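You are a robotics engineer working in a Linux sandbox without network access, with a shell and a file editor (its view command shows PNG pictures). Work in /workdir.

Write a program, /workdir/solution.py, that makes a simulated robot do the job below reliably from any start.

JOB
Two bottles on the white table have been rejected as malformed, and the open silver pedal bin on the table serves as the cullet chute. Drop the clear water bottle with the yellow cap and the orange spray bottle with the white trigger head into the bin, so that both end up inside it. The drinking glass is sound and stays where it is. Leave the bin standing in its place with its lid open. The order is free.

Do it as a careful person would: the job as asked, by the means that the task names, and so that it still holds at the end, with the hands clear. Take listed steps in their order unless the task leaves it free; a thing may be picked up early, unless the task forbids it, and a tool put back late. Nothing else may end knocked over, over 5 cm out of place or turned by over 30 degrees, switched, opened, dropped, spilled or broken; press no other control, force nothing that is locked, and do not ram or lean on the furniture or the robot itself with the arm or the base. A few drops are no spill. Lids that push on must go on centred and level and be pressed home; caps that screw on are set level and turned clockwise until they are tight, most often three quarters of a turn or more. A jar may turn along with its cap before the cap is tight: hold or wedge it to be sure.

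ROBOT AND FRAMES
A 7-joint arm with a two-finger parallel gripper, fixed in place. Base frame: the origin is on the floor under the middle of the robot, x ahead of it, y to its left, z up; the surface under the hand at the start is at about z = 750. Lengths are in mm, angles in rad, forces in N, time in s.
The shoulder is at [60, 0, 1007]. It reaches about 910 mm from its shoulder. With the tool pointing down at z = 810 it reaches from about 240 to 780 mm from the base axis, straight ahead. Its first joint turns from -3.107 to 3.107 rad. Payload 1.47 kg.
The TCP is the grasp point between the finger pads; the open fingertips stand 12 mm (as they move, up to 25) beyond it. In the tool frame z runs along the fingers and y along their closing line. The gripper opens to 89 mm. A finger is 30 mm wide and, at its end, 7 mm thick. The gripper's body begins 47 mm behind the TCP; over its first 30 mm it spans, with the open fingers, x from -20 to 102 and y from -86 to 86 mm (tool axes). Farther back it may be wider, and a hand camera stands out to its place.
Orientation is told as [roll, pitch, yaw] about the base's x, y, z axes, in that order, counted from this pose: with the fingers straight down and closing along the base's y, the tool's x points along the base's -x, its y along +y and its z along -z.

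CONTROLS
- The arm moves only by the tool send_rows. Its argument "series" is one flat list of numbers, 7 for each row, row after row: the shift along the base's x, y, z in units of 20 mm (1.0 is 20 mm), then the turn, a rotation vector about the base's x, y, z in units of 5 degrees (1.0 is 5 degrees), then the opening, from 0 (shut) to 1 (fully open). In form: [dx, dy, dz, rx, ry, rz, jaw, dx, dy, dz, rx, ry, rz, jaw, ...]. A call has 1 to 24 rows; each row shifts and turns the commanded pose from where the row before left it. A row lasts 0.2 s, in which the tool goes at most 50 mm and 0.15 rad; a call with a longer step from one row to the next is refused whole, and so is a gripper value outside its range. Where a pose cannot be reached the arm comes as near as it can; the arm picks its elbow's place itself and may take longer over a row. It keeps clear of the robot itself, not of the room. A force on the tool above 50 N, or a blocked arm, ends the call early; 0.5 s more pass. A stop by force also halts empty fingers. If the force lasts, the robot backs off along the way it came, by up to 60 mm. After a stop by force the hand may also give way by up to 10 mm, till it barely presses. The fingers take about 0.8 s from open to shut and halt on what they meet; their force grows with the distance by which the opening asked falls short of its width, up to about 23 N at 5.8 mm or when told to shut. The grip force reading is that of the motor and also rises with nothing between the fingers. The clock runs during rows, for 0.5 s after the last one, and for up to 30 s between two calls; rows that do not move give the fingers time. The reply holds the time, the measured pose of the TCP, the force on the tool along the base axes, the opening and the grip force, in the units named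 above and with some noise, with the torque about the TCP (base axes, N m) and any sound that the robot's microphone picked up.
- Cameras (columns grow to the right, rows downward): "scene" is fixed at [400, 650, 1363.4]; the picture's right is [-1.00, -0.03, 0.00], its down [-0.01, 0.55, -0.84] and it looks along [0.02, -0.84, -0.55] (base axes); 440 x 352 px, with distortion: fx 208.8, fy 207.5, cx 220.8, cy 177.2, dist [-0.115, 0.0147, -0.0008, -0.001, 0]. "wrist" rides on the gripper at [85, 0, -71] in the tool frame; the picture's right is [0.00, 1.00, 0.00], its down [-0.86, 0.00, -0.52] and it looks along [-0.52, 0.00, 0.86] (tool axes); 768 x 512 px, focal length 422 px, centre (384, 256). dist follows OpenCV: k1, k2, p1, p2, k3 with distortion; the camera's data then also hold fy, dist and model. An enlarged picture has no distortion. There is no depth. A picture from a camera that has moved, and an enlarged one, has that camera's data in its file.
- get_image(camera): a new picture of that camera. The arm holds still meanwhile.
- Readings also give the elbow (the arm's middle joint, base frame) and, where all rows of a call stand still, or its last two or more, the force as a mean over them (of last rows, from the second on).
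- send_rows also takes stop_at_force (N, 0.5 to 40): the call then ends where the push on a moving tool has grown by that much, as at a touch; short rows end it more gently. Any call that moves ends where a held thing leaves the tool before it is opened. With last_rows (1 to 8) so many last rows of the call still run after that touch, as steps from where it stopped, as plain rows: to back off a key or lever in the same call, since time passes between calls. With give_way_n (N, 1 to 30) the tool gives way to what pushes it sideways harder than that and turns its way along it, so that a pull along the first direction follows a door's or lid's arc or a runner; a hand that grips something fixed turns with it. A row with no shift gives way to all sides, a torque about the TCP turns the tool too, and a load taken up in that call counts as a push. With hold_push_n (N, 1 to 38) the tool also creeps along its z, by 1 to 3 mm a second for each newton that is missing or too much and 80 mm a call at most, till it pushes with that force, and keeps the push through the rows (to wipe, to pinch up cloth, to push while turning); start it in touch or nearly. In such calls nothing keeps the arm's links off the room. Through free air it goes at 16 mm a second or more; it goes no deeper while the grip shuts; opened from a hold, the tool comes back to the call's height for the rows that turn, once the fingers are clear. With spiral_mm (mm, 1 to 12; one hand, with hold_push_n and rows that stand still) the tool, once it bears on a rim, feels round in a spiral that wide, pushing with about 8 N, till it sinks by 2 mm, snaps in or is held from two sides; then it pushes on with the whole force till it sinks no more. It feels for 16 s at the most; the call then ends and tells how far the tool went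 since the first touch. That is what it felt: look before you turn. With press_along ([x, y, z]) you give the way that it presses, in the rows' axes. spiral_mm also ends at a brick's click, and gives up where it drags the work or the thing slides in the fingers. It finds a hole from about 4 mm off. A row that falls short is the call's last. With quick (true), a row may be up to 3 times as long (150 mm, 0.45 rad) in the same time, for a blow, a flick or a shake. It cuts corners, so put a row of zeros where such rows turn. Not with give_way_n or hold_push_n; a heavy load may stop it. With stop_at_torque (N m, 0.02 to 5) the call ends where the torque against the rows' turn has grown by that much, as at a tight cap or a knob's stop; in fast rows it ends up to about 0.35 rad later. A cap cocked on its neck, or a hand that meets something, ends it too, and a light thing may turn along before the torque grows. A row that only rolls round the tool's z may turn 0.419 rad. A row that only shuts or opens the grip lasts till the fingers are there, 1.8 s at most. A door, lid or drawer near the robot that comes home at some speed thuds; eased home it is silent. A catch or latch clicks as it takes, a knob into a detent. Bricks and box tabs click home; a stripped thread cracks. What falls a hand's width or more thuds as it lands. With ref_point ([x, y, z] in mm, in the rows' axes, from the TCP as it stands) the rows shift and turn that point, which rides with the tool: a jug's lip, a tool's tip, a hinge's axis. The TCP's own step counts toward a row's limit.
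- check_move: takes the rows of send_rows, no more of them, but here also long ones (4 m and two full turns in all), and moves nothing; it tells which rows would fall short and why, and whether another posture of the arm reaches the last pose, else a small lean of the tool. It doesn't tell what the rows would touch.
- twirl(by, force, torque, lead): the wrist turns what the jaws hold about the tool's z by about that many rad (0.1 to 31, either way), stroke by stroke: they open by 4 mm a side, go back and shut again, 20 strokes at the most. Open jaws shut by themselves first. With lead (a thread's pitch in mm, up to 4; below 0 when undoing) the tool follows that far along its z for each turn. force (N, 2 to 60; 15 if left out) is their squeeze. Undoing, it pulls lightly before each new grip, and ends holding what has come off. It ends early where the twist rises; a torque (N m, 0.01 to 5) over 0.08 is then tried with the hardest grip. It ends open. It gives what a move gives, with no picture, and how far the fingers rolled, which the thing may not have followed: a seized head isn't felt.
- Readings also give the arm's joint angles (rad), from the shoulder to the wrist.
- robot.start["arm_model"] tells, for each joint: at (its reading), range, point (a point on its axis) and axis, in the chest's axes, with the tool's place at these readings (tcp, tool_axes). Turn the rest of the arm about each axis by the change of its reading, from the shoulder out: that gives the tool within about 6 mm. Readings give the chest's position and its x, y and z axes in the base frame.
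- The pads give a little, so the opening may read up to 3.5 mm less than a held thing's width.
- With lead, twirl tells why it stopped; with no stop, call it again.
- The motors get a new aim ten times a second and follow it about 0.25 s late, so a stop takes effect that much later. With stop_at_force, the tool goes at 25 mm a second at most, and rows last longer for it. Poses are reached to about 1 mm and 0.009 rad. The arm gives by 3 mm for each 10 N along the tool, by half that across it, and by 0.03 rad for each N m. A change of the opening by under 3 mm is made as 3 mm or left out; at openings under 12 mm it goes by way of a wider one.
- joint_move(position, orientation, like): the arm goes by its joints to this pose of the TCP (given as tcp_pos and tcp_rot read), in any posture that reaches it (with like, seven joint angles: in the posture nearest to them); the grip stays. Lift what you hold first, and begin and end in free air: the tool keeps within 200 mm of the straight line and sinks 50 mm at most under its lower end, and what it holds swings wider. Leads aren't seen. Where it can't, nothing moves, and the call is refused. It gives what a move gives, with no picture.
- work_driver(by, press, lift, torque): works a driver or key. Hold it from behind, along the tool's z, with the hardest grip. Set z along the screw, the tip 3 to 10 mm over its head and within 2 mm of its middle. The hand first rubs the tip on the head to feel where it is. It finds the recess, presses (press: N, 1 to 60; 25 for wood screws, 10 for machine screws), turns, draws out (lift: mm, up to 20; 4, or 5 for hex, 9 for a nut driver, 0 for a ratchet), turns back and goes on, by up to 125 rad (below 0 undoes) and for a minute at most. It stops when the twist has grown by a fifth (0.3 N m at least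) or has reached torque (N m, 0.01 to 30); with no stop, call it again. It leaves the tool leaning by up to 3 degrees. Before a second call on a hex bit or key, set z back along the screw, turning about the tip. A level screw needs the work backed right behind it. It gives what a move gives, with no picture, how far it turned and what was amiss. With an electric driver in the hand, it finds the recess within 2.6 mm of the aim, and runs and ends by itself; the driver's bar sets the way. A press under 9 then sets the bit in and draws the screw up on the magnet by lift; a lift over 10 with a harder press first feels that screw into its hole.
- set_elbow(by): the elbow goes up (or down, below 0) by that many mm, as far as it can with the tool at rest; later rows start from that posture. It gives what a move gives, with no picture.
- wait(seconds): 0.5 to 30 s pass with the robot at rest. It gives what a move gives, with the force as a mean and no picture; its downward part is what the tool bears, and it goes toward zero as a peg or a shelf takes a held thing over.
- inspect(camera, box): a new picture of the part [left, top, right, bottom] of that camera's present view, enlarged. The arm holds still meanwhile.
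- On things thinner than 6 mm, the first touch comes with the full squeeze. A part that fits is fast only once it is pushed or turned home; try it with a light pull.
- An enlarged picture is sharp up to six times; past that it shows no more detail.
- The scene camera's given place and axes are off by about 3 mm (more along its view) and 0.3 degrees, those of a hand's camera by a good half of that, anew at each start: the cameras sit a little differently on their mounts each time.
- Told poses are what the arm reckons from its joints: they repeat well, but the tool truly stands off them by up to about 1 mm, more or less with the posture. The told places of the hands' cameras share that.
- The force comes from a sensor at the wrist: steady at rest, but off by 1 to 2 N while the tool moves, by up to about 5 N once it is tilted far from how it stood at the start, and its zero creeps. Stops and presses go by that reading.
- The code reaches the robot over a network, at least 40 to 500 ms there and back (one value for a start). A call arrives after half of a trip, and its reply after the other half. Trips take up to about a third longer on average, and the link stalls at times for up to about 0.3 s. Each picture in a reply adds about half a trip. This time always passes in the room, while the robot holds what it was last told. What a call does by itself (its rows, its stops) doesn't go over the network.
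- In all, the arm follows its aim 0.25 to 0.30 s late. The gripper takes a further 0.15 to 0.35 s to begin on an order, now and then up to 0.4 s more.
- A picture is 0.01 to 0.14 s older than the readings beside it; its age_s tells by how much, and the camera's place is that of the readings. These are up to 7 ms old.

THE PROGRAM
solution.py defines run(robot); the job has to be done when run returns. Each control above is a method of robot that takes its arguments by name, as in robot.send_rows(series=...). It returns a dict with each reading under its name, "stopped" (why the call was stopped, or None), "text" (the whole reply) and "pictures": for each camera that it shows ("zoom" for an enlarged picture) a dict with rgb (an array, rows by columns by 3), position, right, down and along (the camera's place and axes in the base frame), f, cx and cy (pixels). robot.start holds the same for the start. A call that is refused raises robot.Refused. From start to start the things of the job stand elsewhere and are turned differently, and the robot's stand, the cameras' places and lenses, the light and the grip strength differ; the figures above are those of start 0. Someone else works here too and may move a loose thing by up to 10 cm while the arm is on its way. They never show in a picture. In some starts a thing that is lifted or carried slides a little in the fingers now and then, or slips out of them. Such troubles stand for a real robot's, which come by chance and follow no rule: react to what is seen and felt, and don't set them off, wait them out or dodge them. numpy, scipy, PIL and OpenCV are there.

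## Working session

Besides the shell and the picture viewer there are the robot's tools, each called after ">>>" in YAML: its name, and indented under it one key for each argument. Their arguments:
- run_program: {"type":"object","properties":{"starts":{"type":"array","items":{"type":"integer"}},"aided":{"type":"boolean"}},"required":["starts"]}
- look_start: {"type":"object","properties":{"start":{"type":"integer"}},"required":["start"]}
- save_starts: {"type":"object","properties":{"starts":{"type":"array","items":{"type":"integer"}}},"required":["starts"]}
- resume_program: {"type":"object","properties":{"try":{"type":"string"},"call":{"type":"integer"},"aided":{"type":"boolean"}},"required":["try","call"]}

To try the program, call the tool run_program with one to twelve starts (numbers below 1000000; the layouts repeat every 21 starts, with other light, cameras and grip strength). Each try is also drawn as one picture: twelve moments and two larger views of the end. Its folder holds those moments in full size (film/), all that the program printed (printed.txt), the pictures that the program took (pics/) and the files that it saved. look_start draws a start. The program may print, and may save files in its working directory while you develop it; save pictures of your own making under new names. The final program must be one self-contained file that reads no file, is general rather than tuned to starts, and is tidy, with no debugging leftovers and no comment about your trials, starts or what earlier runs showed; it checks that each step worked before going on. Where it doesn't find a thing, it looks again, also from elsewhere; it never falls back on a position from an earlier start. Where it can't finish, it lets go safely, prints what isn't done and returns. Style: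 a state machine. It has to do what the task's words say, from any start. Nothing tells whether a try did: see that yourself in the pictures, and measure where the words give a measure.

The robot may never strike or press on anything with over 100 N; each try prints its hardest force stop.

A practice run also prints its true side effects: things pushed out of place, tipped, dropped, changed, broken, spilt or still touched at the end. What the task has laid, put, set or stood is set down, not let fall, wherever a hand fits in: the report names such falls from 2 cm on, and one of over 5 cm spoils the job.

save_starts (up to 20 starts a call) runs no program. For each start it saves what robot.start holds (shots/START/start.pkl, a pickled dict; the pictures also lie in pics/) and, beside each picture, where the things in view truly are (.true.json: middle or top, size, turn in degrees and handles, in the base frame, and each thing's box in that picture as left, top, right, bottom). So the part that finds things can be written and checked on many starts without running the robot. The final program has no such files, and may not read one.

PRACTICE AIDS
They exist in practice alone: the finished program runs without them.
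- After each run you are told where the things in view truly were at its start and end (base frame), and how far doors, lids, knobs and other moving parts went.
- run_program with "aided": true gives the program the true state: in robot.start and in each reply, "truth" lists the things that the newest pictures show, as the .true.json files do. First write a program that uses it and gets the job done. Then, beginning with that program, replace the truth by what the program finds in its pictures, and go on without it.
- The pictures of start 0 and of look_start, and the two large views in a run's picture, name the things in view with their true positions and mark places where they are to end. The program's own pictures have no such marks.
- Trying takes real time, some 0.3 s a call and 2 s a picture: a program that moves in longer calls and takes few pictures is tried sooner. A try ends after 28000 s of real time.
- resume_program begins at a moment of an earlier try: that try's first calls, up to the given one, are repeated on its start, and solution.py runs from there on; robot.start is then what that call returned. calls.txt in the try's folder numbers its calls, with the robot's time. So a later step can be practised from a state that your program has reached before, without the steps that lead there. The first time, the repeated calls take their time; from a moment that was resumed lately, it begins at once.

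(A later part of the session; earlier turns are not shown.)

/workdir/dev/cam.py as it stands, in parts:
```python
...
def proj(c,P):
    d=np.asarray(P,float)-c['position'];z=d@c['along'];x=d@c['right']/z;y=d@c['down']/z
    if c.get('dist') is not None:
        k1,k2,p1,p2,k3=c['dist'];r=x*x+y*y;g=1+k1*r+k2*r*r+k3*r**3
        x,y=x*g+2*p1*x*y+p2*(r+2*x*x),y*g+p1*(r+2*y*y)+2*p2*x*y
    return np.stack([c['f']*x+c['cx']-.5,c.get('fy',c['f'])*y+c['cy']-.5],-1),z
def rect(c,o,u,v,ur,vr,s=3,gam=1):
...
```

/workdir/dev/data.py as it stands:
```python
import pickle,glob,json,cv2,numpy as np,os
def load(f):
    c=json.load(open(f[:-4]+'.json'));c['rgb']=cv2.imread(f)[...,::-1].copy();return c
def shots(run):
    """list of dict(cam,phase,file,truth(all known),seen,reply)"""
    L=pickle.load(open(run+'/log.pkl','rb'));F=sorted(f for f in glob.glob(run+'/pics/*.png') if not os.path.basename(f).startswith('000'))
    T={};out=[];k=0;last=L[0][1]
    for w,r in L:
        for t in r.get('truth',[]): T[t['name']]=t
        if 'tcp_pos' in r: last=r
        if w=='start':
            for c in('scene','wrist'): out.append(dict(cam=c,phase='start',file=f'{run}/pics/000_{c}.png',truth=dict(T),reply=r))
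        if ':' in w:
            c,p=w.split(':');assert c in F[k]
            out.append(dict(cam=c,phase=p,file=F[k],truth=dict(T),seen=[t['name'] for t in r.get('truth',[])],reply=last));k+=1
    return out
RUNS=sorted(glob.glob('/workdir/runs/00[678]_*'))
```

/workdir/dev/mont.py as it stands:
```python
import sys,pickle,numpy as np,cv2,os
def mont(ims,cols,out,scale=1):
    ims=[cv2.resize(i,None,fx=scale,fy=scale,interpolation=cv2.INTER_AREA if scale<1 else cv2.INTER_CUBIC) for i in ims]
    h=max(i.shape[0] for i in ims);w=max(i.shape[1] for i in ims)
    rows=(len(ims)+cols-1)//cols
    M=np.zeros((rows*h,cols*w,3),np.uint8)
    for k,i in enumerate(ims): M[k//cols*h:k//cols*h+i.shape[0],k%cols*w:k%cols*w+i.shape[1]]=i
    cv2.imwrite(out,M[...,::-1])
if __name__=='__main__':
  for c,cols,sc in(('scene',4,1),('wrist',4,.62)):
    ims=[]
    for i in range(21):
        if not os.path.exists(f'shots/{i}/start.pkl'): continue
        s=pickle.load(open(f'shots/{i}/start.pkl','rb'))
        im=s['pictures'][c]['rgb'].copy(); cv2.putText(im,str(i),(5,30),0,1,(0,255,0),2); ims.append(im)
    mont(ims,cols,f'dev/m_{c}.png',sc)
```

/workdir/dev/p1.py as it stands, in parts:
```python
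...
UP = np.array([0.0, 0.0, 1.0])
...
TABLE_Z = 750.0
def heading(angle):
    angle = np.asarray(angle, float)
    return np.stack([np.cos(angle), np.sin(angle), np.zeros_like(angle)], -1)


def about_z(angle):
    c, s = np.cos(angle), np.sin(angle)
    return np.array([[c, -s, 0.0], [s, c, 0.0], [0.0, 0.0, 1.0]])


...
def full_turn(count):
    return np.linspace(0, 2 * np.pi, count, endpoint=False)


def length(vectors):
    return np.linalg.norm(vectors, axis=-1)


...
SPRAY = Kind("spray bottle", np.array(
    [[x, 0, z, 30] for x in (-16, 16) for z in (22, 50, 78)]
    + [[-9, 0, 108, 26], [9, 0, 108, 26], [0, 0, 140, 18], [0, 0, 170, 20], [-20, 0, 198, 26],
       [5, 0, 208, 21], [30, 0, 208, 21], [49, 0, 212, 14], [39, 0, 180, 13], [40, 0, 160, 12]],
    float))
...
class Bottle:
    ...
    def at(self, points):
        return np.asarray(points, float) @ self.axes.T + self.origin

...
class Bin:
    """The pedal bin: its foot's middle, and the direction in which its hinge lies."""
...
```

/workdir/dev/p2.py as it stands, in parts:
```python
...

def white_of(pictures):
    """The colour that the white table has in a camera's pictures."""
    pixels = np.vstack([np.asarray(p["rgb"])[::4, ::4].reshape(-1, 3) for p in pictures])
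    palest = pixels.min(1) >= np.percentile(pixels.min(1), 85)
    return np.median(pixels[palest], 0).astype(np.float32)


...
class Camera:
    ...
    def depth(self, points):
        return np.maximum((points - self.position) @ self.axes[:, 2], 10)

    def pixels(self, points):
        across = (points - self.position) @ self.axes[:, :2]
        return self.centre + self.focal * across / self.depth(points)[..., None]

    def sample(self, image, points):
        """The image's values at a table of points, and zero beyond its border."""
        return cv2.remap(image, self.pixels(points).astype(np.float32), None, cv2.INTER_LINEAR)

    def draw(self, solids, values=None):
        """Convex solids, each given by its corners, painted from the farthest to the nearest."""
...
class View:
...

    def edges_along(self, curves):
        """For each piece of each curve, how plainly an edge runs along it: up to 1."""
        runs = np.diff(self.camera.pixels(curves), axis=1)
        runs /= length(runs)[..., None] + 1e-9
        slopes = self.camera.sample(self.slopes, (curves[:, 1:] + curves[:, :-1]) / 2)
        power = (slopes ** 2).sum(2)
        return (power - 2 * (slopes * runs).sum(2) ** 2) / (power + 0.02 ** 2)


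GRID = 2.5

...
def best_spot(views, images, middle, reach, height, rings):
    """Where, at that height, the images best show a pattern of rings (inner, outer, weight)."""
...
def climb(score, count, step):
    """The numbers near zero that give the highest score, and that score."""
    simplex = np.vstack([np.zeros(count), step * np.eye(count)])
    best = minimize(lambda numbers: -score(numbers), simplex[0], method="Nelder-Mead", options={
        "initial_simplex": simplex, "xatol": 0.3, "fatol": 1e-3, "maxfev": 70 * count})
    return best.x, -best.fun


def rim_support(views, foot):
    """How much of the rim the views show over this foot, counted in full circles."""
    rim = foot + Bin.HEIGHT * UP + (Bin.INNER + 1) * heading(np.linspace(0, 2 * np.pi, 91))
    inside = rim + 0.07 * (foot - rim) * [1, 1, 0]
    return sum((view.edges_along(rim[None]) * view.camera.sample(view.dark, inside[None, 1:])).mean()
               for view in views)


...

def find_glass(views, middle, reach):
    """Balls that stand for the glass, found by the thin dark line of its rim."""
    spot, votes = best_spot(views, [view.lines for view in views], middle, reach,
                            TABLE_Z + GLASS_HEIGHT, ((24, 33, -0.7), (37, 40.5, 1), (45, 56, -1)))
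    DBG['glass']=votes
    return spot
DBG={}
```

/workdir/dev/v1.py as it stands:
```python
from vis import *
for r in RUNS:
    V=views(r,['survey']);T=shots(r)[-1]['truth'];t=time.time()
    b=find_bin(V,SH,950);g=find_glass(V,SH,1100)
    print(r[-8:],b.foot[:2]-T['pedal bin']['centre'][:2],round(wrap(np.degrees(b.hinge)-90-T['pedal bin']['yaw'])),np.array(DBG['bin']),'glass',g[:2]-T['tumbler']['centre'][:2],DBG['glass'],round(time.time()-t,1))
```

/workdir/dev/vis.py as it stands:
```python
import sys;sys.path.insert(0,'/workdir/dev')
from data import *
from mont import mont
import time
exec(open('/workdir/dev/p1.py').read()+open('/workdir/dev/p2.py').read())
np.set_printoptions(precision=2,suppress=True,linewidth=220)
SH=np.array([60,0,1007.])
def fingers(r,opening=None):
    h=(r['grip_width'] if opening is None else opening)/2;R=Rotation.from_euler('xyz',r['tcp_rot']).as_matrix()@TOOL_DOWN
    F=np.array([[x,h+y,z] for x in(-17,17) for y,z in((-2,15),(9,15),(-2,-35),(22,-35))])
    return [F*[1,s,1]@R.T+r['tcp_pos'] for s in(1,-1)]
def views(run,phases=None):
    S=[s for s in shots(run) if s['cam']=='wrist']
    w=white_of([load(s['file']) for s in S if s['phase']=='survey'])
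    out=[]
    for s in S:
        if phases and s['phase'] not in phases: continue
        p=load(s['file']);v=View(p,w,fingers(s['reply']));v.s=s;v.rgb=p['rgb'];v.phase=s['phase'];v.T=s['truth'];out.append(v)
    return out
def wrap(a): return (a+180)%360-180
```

View /workdir/dev/a.png

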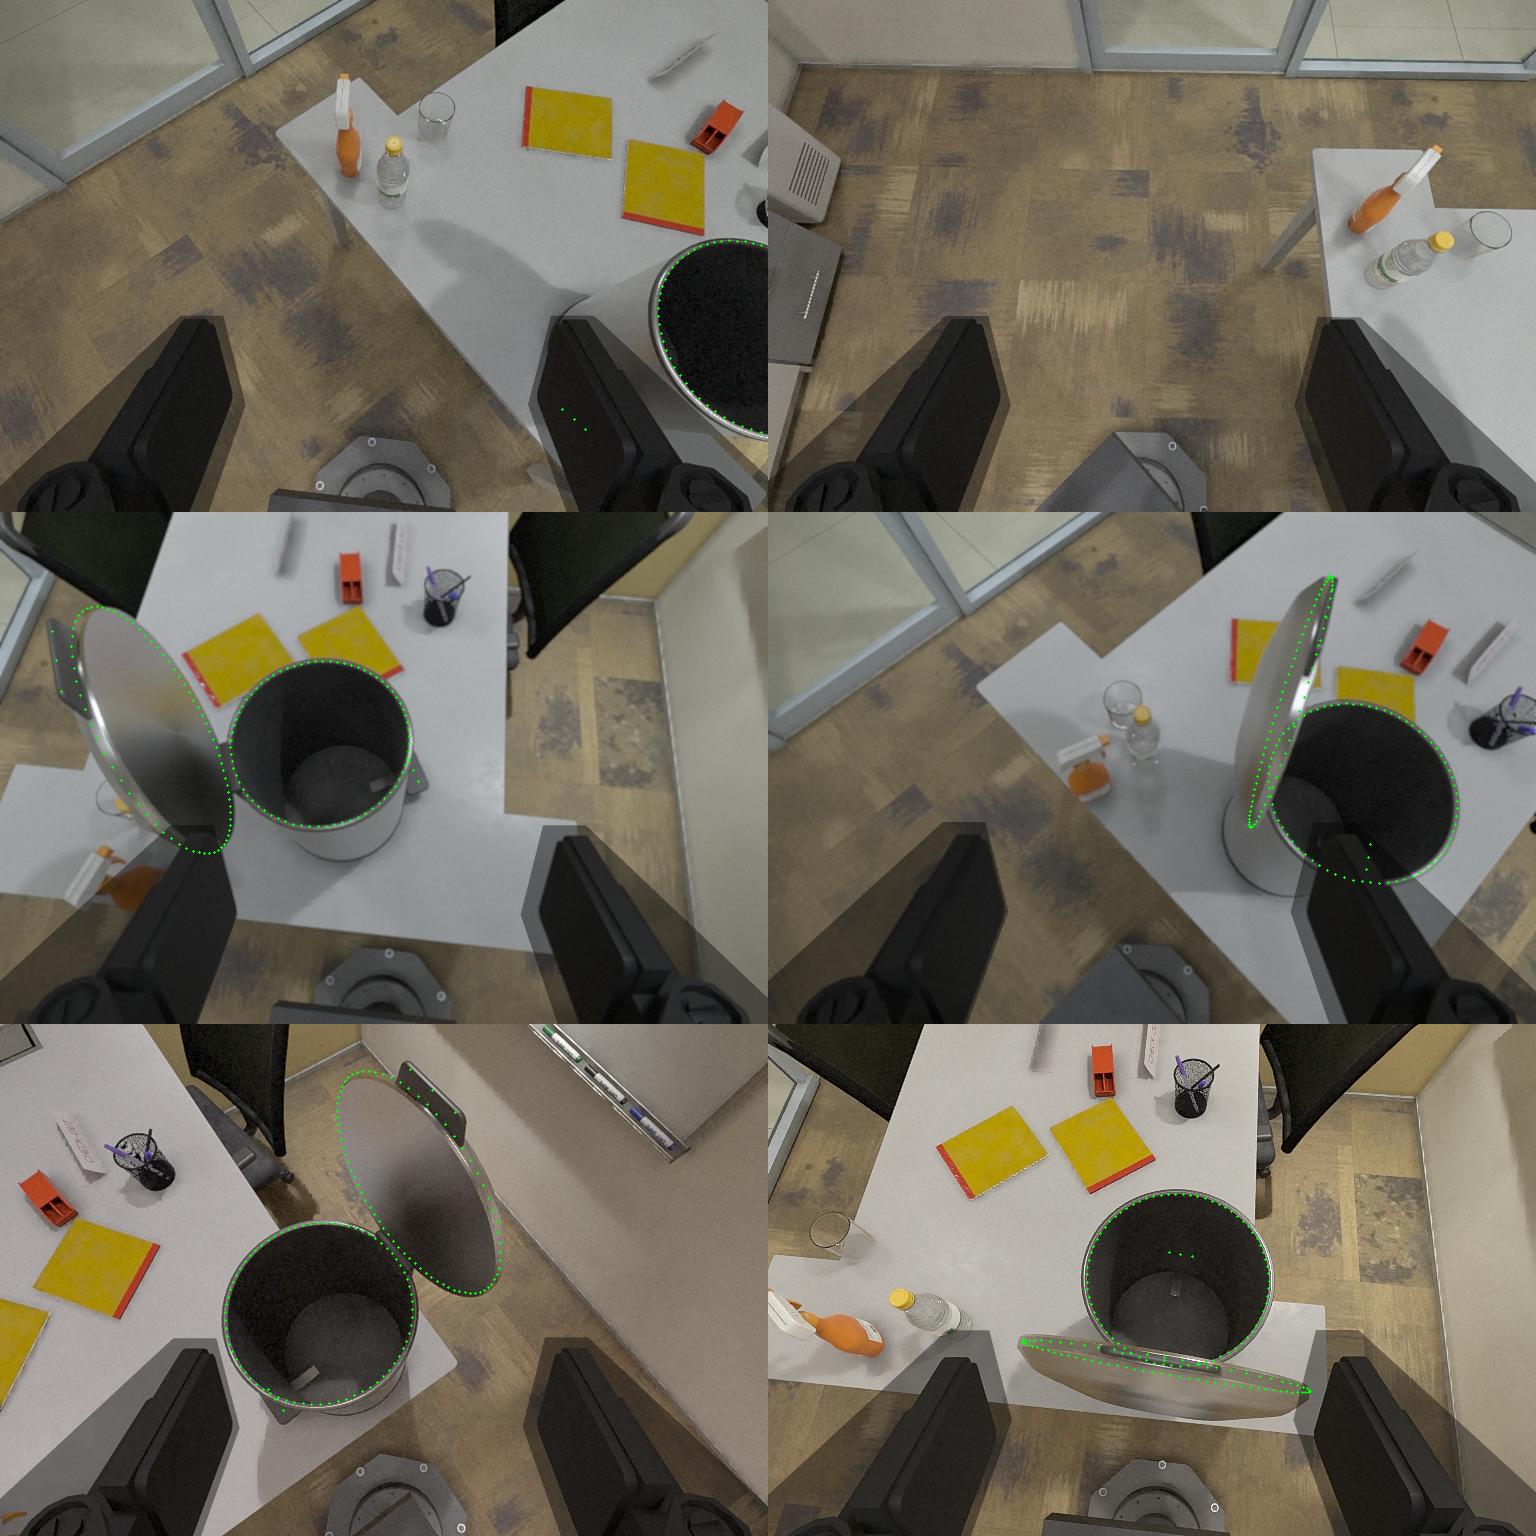

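```bash
cd /workdir/dev && python - <<'E'
s=open('p2.py').read()
a=s.index("    def edges_along");b=s.index("GRID = 2.5")
s=s[:a]+'''    def edges_along(self, curve, slack=0, weight=1):
        """The share of a curve in the picture that has an edge along it, within some pixels."""
        runs = np.gradient(curve, axis=0)
        runs /= length(runs)[:, None] + 1e-9
        beside = curve + np.arange(-slack, slack + 1)[:, None, None] * runs[:, ::-1] * [1, -1]
        slopes = pick_up(self.slopes, beside)
        power = (slopes ** 2).sum(2)
        along = (power - 4 * (slopes * runs).sum(2) ** 2).mean(0) / (power.mean(0) + 0.012 ** 2)
        return (np.maximum(along, -0.2) * weight).mean()


'''+s[b:]
s=s.replace('''        """The image's values at a table of points, and zero beyond its border."""
        return cv2.remap(image, self.pixels(points).astype(np.float32), None, cv2.INTER_LINEAR)
''','''        return pick_up(image, self.pixels(points))

    def outline(self, solid):
        """Pixels spread evenly round a convex solid."""
        corners = cv2.convexHull(self.pixels(solid).astype(np.float32))[:, 0]
        corners = np.vstack([corners, corners[0]])
        way = np.r_[0, np.cumsum(length(np.diff(corners, axis=0)))]
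        return np.column_stack([np.interp(np.linspace(0, way[-1], 90), way, c) for c in corners.T])
''')
s=s.replace('''def white_of''','''def pick_up(image, pixels):
    """The image's values at a table of pixels, and zero beyond its border."""
    return cv2.remap(image, pixels.astype(np.float32), None, cv2.INTER_LINEAR)


def white_of''')
a=s.index("def rim_support");b=s.index("def find_glass")
s=s[:a]+'''def ring(radius,height,count=24): return radius*heading(full_turn(count))+height*UP
def block(xs,ys,zs): return np.array([[x,y,z] for x in xs for y in ys for z in zs],float)
def lid_solid():
    z,y,x=np.vstack([ring(r,h,60) for r,h in ((125,134),(125,145),(100,154),(60,161),(0,163))]).T
    return np.column_stack([x+Bin.LID_TILT*z,y,z+Bin.LID_HEIGHT])
LID=lid_solid();TAB=block((144,152),(-36,36),(598,615));PEDAL=block((-170,-120),(-48,48),(32,39))
BODY=np.vstack([ring(131,0),ring(131,345)])
def rim_support(views, foot):
    """How much of the rim the views show over this foot, counted in full circles."""
    rim, inside = (foot + ring(Bin.INNER + more, Bin.HEIGHT, 120) for more in (1, -7))
    return sum(view.edges_along(view.camera.pixels(rim), 0,
                                view.camera.sample(view.dark, inside[None])) for view in views)


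def find_bin(views, middle, reach):
    """The bin, by its black opening within a bright rim and by the outline of its lid."""
    spot, _ = best_spot(views, [2 * view.dark - 1 for view in views], middle, reach,
                        TABLE_Z + Bin.HEIGHT, ((0, 100, 0.4), (100, 114, 0.6), (118, 132, -1)))
    foot = spot - Bin.HEIGHT * UP
    shift, support = climb(lambda xy: rim_support(views, foot + [*xy, 0]), 2, 2)
    foot = foot + [*shift, 0]
    hinges = full_turn(240)
    fit = np.zeros(len(hinges))
    for view in views:
        beside_body = 1 - view.camera.draw([foot + BODY])
        for i, hinge in enumerate(hinges):
            lid, tab, pedal = (view.camera.outline(foot + solid @ about_z(-hinge))
                               for solid in (LID, TAB, PEDAL))
            fit[i] += (view.edges_along(lid, 2) + 0.4 * view.edges_along(tab, 2)
                       + 0.4 * view.edges_along(pedal, 1, pick_up(beside_body, pedal[None])))
    DBG['bin']=support,fit.max(),fit[np.abs((hinges-hinges[fit.argmax()]+np.pi)%(2*np.pi)-np.pi)>.3].max()
    return Bin(foot, hinges[fit.argmax()])


'''+s[b:]
open('p2.py','w').write(s)
E
python v1.py
```

```text
6_start0 [ 2.62 -2.83] -1 [1.58 1.22 0.31] glass [ 2.5 -2.5] 1.2728217 1.1
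_start19 [ 687.  1082.5] -14 [0.   0.18 0.12] glass [-5.  6.] 1.3332471 0.9
6_start2 [ 0.76 -1.32] 0 [1.98 0.96 0.42] glass [ 0. -1.] 0.9719245 1.0
6_start8 [-1.36  1.09] 0 [1.58 2.   0.3 ] glass [-2.5  0. ] 1.540678 0.7
_start10 [5.19 0.52] 0 [1.9  1.28 0.29] glass [2.5 5.5] 1.4901451 0.6
_start11 [ 4.66 -2.39] 0 [0.65 1.12 0.3 ] glass [2.5 4. ] 1.2386408 0.8
7_start3 [-3.59 -3.19] 0 [0.71 0.78 0.24] glass [-4.5 -3. ] 1.854647 0.9
7_start4 [3.09 0.46] 0 [1.43 0.6  0.13] glass [-2.  2.] 1.5336305 0.8
7_start5 [ 0.91 -1.04] 1 [1.53 1.26 0.41] glass [2.5 1. ] 1.3535028 0.8
7_start6 [0.22 1.52] 0 [2.13 2.11 0.76] glass [-0.5  2.5] 1.1851853 0.8
7_start7 [ 3.3  -3.79] 0 [1.97 1.87 0.59] glass [ 2.5 -2.5] 1.4774853 0.8
7_start9 [ 0.56 -4.09] 1 [1.75 1.5  0.46] glass [ 0.  -3.5] 1.177267 0.8
_start12 [3.48 0.92] 0 [1.63 1.75 0.48] glass [0. 1.] 1.6521182 0.9
_start13 [-0.02  4.76] 0 [1.98 1.66 0.54] glass [0. 5.] 0.69028884 0.9
_start14 [ 1.08 -1.6 ] 0 [1.82 1.45 0.25] glass [ 0. -5.] 1.2640469 0.8
_start15 [-0.9  1.5] 0 [1.65 1.18 0.32] glass [-2.5  0.5] 1.0216601 0.7
_start16 [ 0.42 -1.72] 0 [1.26 1.02 0.27] glass [ 0.  -2.5] 1.4945507 0.9
_start17 [-0.39  2.1 ] 0 [1.77 1.57 0.28] glass [-2.5  2. ] 1.1295605 0.8
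_start18 [-3.57  0.53] 0 [1.23 1.37 0.25] glass [-0.5 -1. ] 0.6985563 0.7
_start20 [ 1.96 -3.17] 0 [1.83 1.59 0.44] glass [ 2. -5.] 0.83143467 0.9
_start23 [-0.26 -3.98] 0 [1.93 0.98 0.3 ] glass [ 0.  -3.5] 0.5988587 0.9
_start25 [-0.09 -3.69] 0 [1.44 0.58 0.12] glass [-2. -3.] 1.0848718 0.8
_start29 [-2.14  0.85] 0 [1.55 2.1  0.33] glass [-2.5  0. ] 1.5465685 0.9
_start40 [131.72 616.73] -31 [0.   0.13 0.12] glass [-2.5  1. ] 1.4909648 0.7
```

```bash
cd /workdir/dev && cat > v3.py <<'E'
from vis import *
from cam import rect,load as cl
ims=[]
best=[]
for r in RUNS:
    for s in shots(r):
        if s['cam']!='wrist' or s['phase']=='start' or 'small spray bottle' not in s['seen']: continue
        t=s['truth']['small spray bottle']
        if t['centre'][2]!=862: continue
        h=heading(np.radians(t['yaw']+180));o=np.r_[t['centre'][:2],750]-8.3*h
        c=cl(s['file']);d=c['position']-(o+110*UP);n=np.cross(UP,h)
        from cam import proj
        uv=proj(c,[o,o+225*UP])[0]
        if (uv>20).all() and (uv<[750,490]).all(): best.append((d@n/length(d),d@h/length(d),s['file'],o,h))
best.sort(key=lambda b:b[0])
for b in best[:2]+best[-2:]:
    print(b[:3]);ims.append(rect(cl(b[2]),b[3],b[4],UP,(-70,70),(-40,260),2.5,.8))
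best.sort(key=lambda b:b[1])
for b in best[:1]+best[-1:]:
    print(b[:3]);ims.append(rect(cl(b[2]),b[3],np.cross(UP,b[4]),UP,(-70,70),(-40,260),2.5,.8))
mont(ims,6,'a.png',.8)
E
python v3.py
```

```text
(np.float64(-0.6170958779225917), np.float64(-0.21021731984853614), '/workdir/runs/007_start11/pics/032_wrist.png')
(np.float64(-0.5566652204552648), np.float64(0.20123578117596863), '/workdir/runs/007_start9/pics/012_wrist.png')
(np.float64(0.39592972854732544), np.float64(-0.19633251647403008), '/workdir/runs/007_start7/pics/012_wrist.png')
(np.float64(0.4908182157850399), np.float64(0.10045500301176673), '/workdir/runs/007_start3/pics/015_wrist.png')
(np.float64(0.08546829882362234), np.float64(-0.618222124873637), '/workdir/runs/008_start25/pics/008_wrist.png')
(np.float64(-0.28390196204682533), np.float64(0.569160613143325), '/workdir/runs/008_start29/pics/076_wrist.png')
```

View /workdir/dev/a.png

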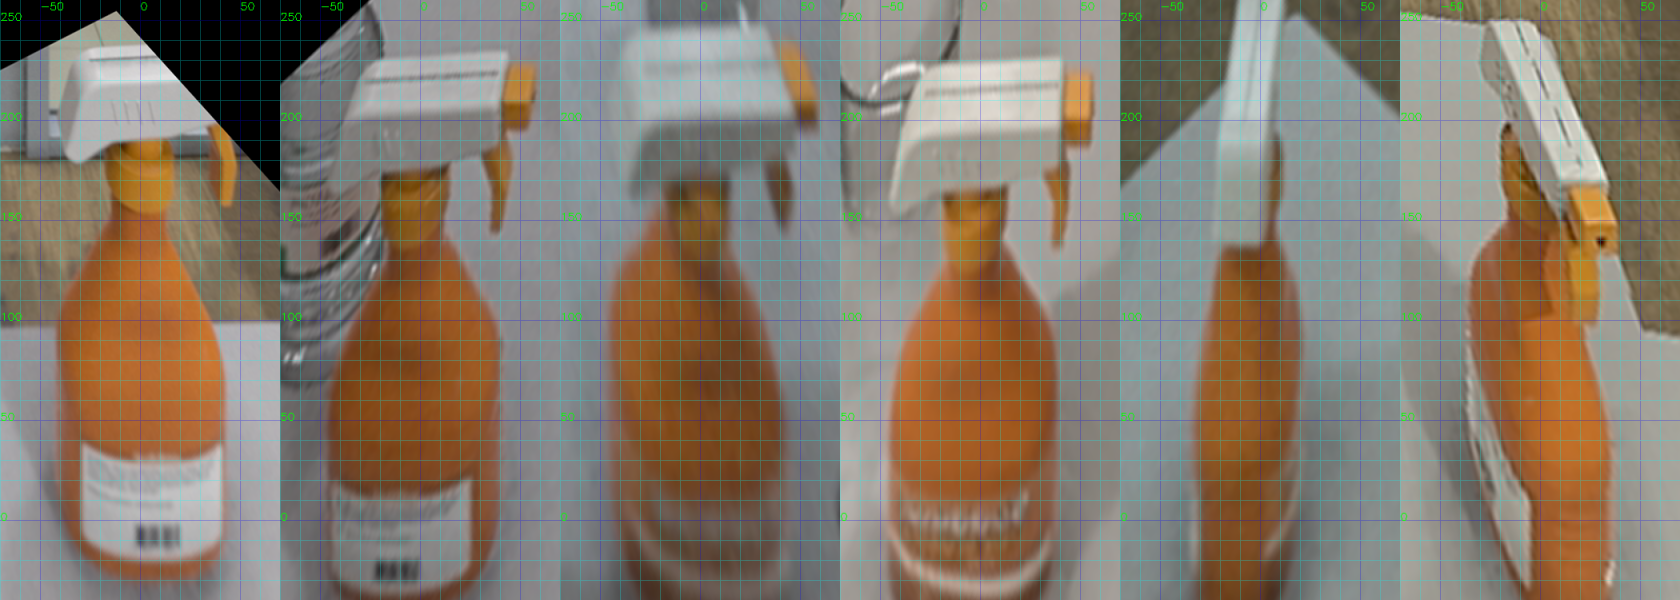

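```bash
cd /workdir/dev && cat >> p2.py <<'E'

def oval(a,b,h,count=20,e=0.8):
    d=heading(full_turn(count));return np.sign(d)*np.abs(d)**e*[a,b,0]+h*UP
def slab(points,half): return np.array([[x,y,z] for x,z in points for y in(-half,half)],float)

class Window:
    """The part of a view round a bottle, about 1.6 mm to the pixel."""
    def __init__(self, view, colour, spot, radius, covers=()):
        camera, size = view.camera, int(2 * radius / 1.6)
        zoom = camera.depth(spot) / camera.focal / 1.6
        centre = size / 2 - zoom * (camera.pixels(spot) - camera.centre)
        self.camera = replace(camera, focal=zoom * camera.focal, centre=centre, shape=(size, size))
        pixels = camera.centre + (np.dstack(np.meshgrid(*[range(size)] * 2)) - centre) / zoom
        self.clear = pick_up(view.clear, pixels) * (1 - self.camera.draw(covers))
        self.seen = pick_up(view.colours[colour], pixels) * self.clear
    def overlap(self,solids,values):
        drawn=self.camera.draw(solids,values)*self.clear
        return np.minimum(drawn,self.seen).sum(),np.maximum(drawn,self.seen).sum()
E
cat > v4.py <<'E'
from vis import *
P0=dict(a0=38,b0=23,a1=41,b1=26,h1=8,h2=78,a2=41,b2=26,h3=100,a3=35,b3=23,h4=125,a4=22,b4=17,h5=140,r5=13.5,rc=16,c0=160,c1=180,rs=13,e=.8,lw=33,l0=8,l1=60,v2=.7,n0=45,n1=58,nb=204,nt=220,nw=8.5,hw=12.5,ht=223,hb=192,hr=-30,hx=-40,hz=178,tx=41,tb=153,tw=7,ox=0)
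def model(p):
    p=type('o',(),p);e=p.e
    o=lambda a,b,h:oval(a,b,h,20,e)
    def label(s):
        x=np.linspace(-p.lw,p.lw,5);y=s*p.b1*np.maximum(1-np.abs(x/p.a1)**(2/e),0)**(e/2)
        return [np.array([[x[j],y[j],z] for j in(i,i+1) for z in(p.l0,p.l1)]) for i in range(4)]
    hm=3*(p.l0+p.l1)/2-p.h1
    S=[np.vstack([o(p.a0,p.b0,0),o(p.a1,p.b1,p.h1),o(p.a2,p.b2,p.h2),o(0,0,2*(p.l0+p.l1)-p.h1-p.h2)]),np.vstack([o(p.a2,p.b2,p.h2),o(p.a3,p.b3,p.h3),o(p.a4,p.b4,p.h4),ring(p.r5,p.h5,12)]),
       np.vstack([ring(p.r5,p.h5,12),ring(p.rs,192,12)]),np.vstack([ring(p.rc,p.c0,12),ring(p.rc,p.c1,12)]),
       block((p.n0,p.n1),(-p.nw,p.nw),(p.nb,p.nt)),slab([(p.tx-9,196),(p.tx+3,180),(p.tx+1,p.tb),(p.tx-3,p.tb)],p.tw),
       slab([(p.n0,p.ht),(p.n0,p.hb+6),(-20,p.hb),(p.hr-7,p.hb),(p.hr,p.ht)],p.hw),slab([(-20,p.hb),(p.hr-7,p.hb),(p.hx,p.hz)],p.hw)]+label(-1)+label(1)
    return [s+[p.ox,0,0] for s in S],[1]*6+[0,0]+[0]*4+[p.v2]*4
W=[]
for r in RUNS:
    for v in views(r):
        t=v.T.get('small spray bottle')
        if v.phase in('start','lift','carry','peek') or 'small spray bottle' not in v.s['seen'] or t['centre'][2]!=862: continue
        a=np.radians(t['yaw']+180);b=Bottle(SPRAY,np.r_[t['centre'][:2],750.]-8.3*heading(a),about_z(a))
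        w=Window(v,'orange',b.at([0,0,130]),135)
        if w.seen.sum()>300: W.append([w,b,v])
def iou(w,b,M,d=0):
    i,u=w.overlap([b.at(s)+d for s in M[0]],M[1]);return i/u
def align(p):
    M=model(p)
    for x in W:
        d,sc=climb(lambda d:iou(x[0],x[1],M,np.r_[d,0]),2,2);x[1]=replace(x[1],origin=x[1].origin+np.r_[d,0]);x[2].sc=sc
p=dict(P0);align(p);W=[x for x in W if x[2].sc>.7];print(len(W))
tot=lambda p:(lambda M:np.mean([iou(w,b,M) for w,b,_ in W]))(model(p))
for rnd in range(6):
    cur=tot(p);print(cur)
    for k in p:
        if k=='ox': continue
        st=.05 if k in('e','v2') else 3 if k in('h1','h2','h3','h4','h5','l0','l1','c0','c1','tb','hz') else 1
        for sg in(1,-1):
            q=dict(p);q[k]+=sg*st;n=tot(q)
            if n>cur+1e-4: p,cur=q,n;break
    align(p)
print(p)
M=model(p);ims=[]
for w,b,v in W[::2][:54]:
    d=w.camera.draw([b.at(s) for s in M[0]],M[1])*w.clear
    ims.append((255*np.dstack([w.seen,d,.3*(1-w.clear)])).astype(np.uint8))
mont(ims,9,'a.png')
E
time python v4.py
```

```text
108
0.8598716
0.8839273
0.88806224
0.88903
0.88955754
0.8898356
{'a0': 38, 'b0': 23, 'a1': 41, 'b1': 26, 'h1': 20, 'h2': 75, 'a2': 41, 'b2': 26, 'h3': 94, 'a3': 34, 'b3': 22, 'h4': 119, 'a4': 21, 'b4': 17, 'h5': 137, 'r5': 13.5, 'rc': 16, 'c0': 163, 'c1': 180, 'rs': 13, 'e': 0.8, 'lw': 33, 'l0': 8, 'l1': 60, 'v2': 0.49999999999999983, 'n0': 45, 'n1': 57, 'nb': 204, 'nt': 219, 'nw': 7.5, 'hw': 12.5, 'ht': 223, 'hb': 193, 'hr': -30, 'hx': -39, 'hz': 181, 'tx': 43, 'tb': 159, 'tw': 5, 'ox': 0}
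real	1m44.861s
user	1m42.470s
sys	0m2.605s
```

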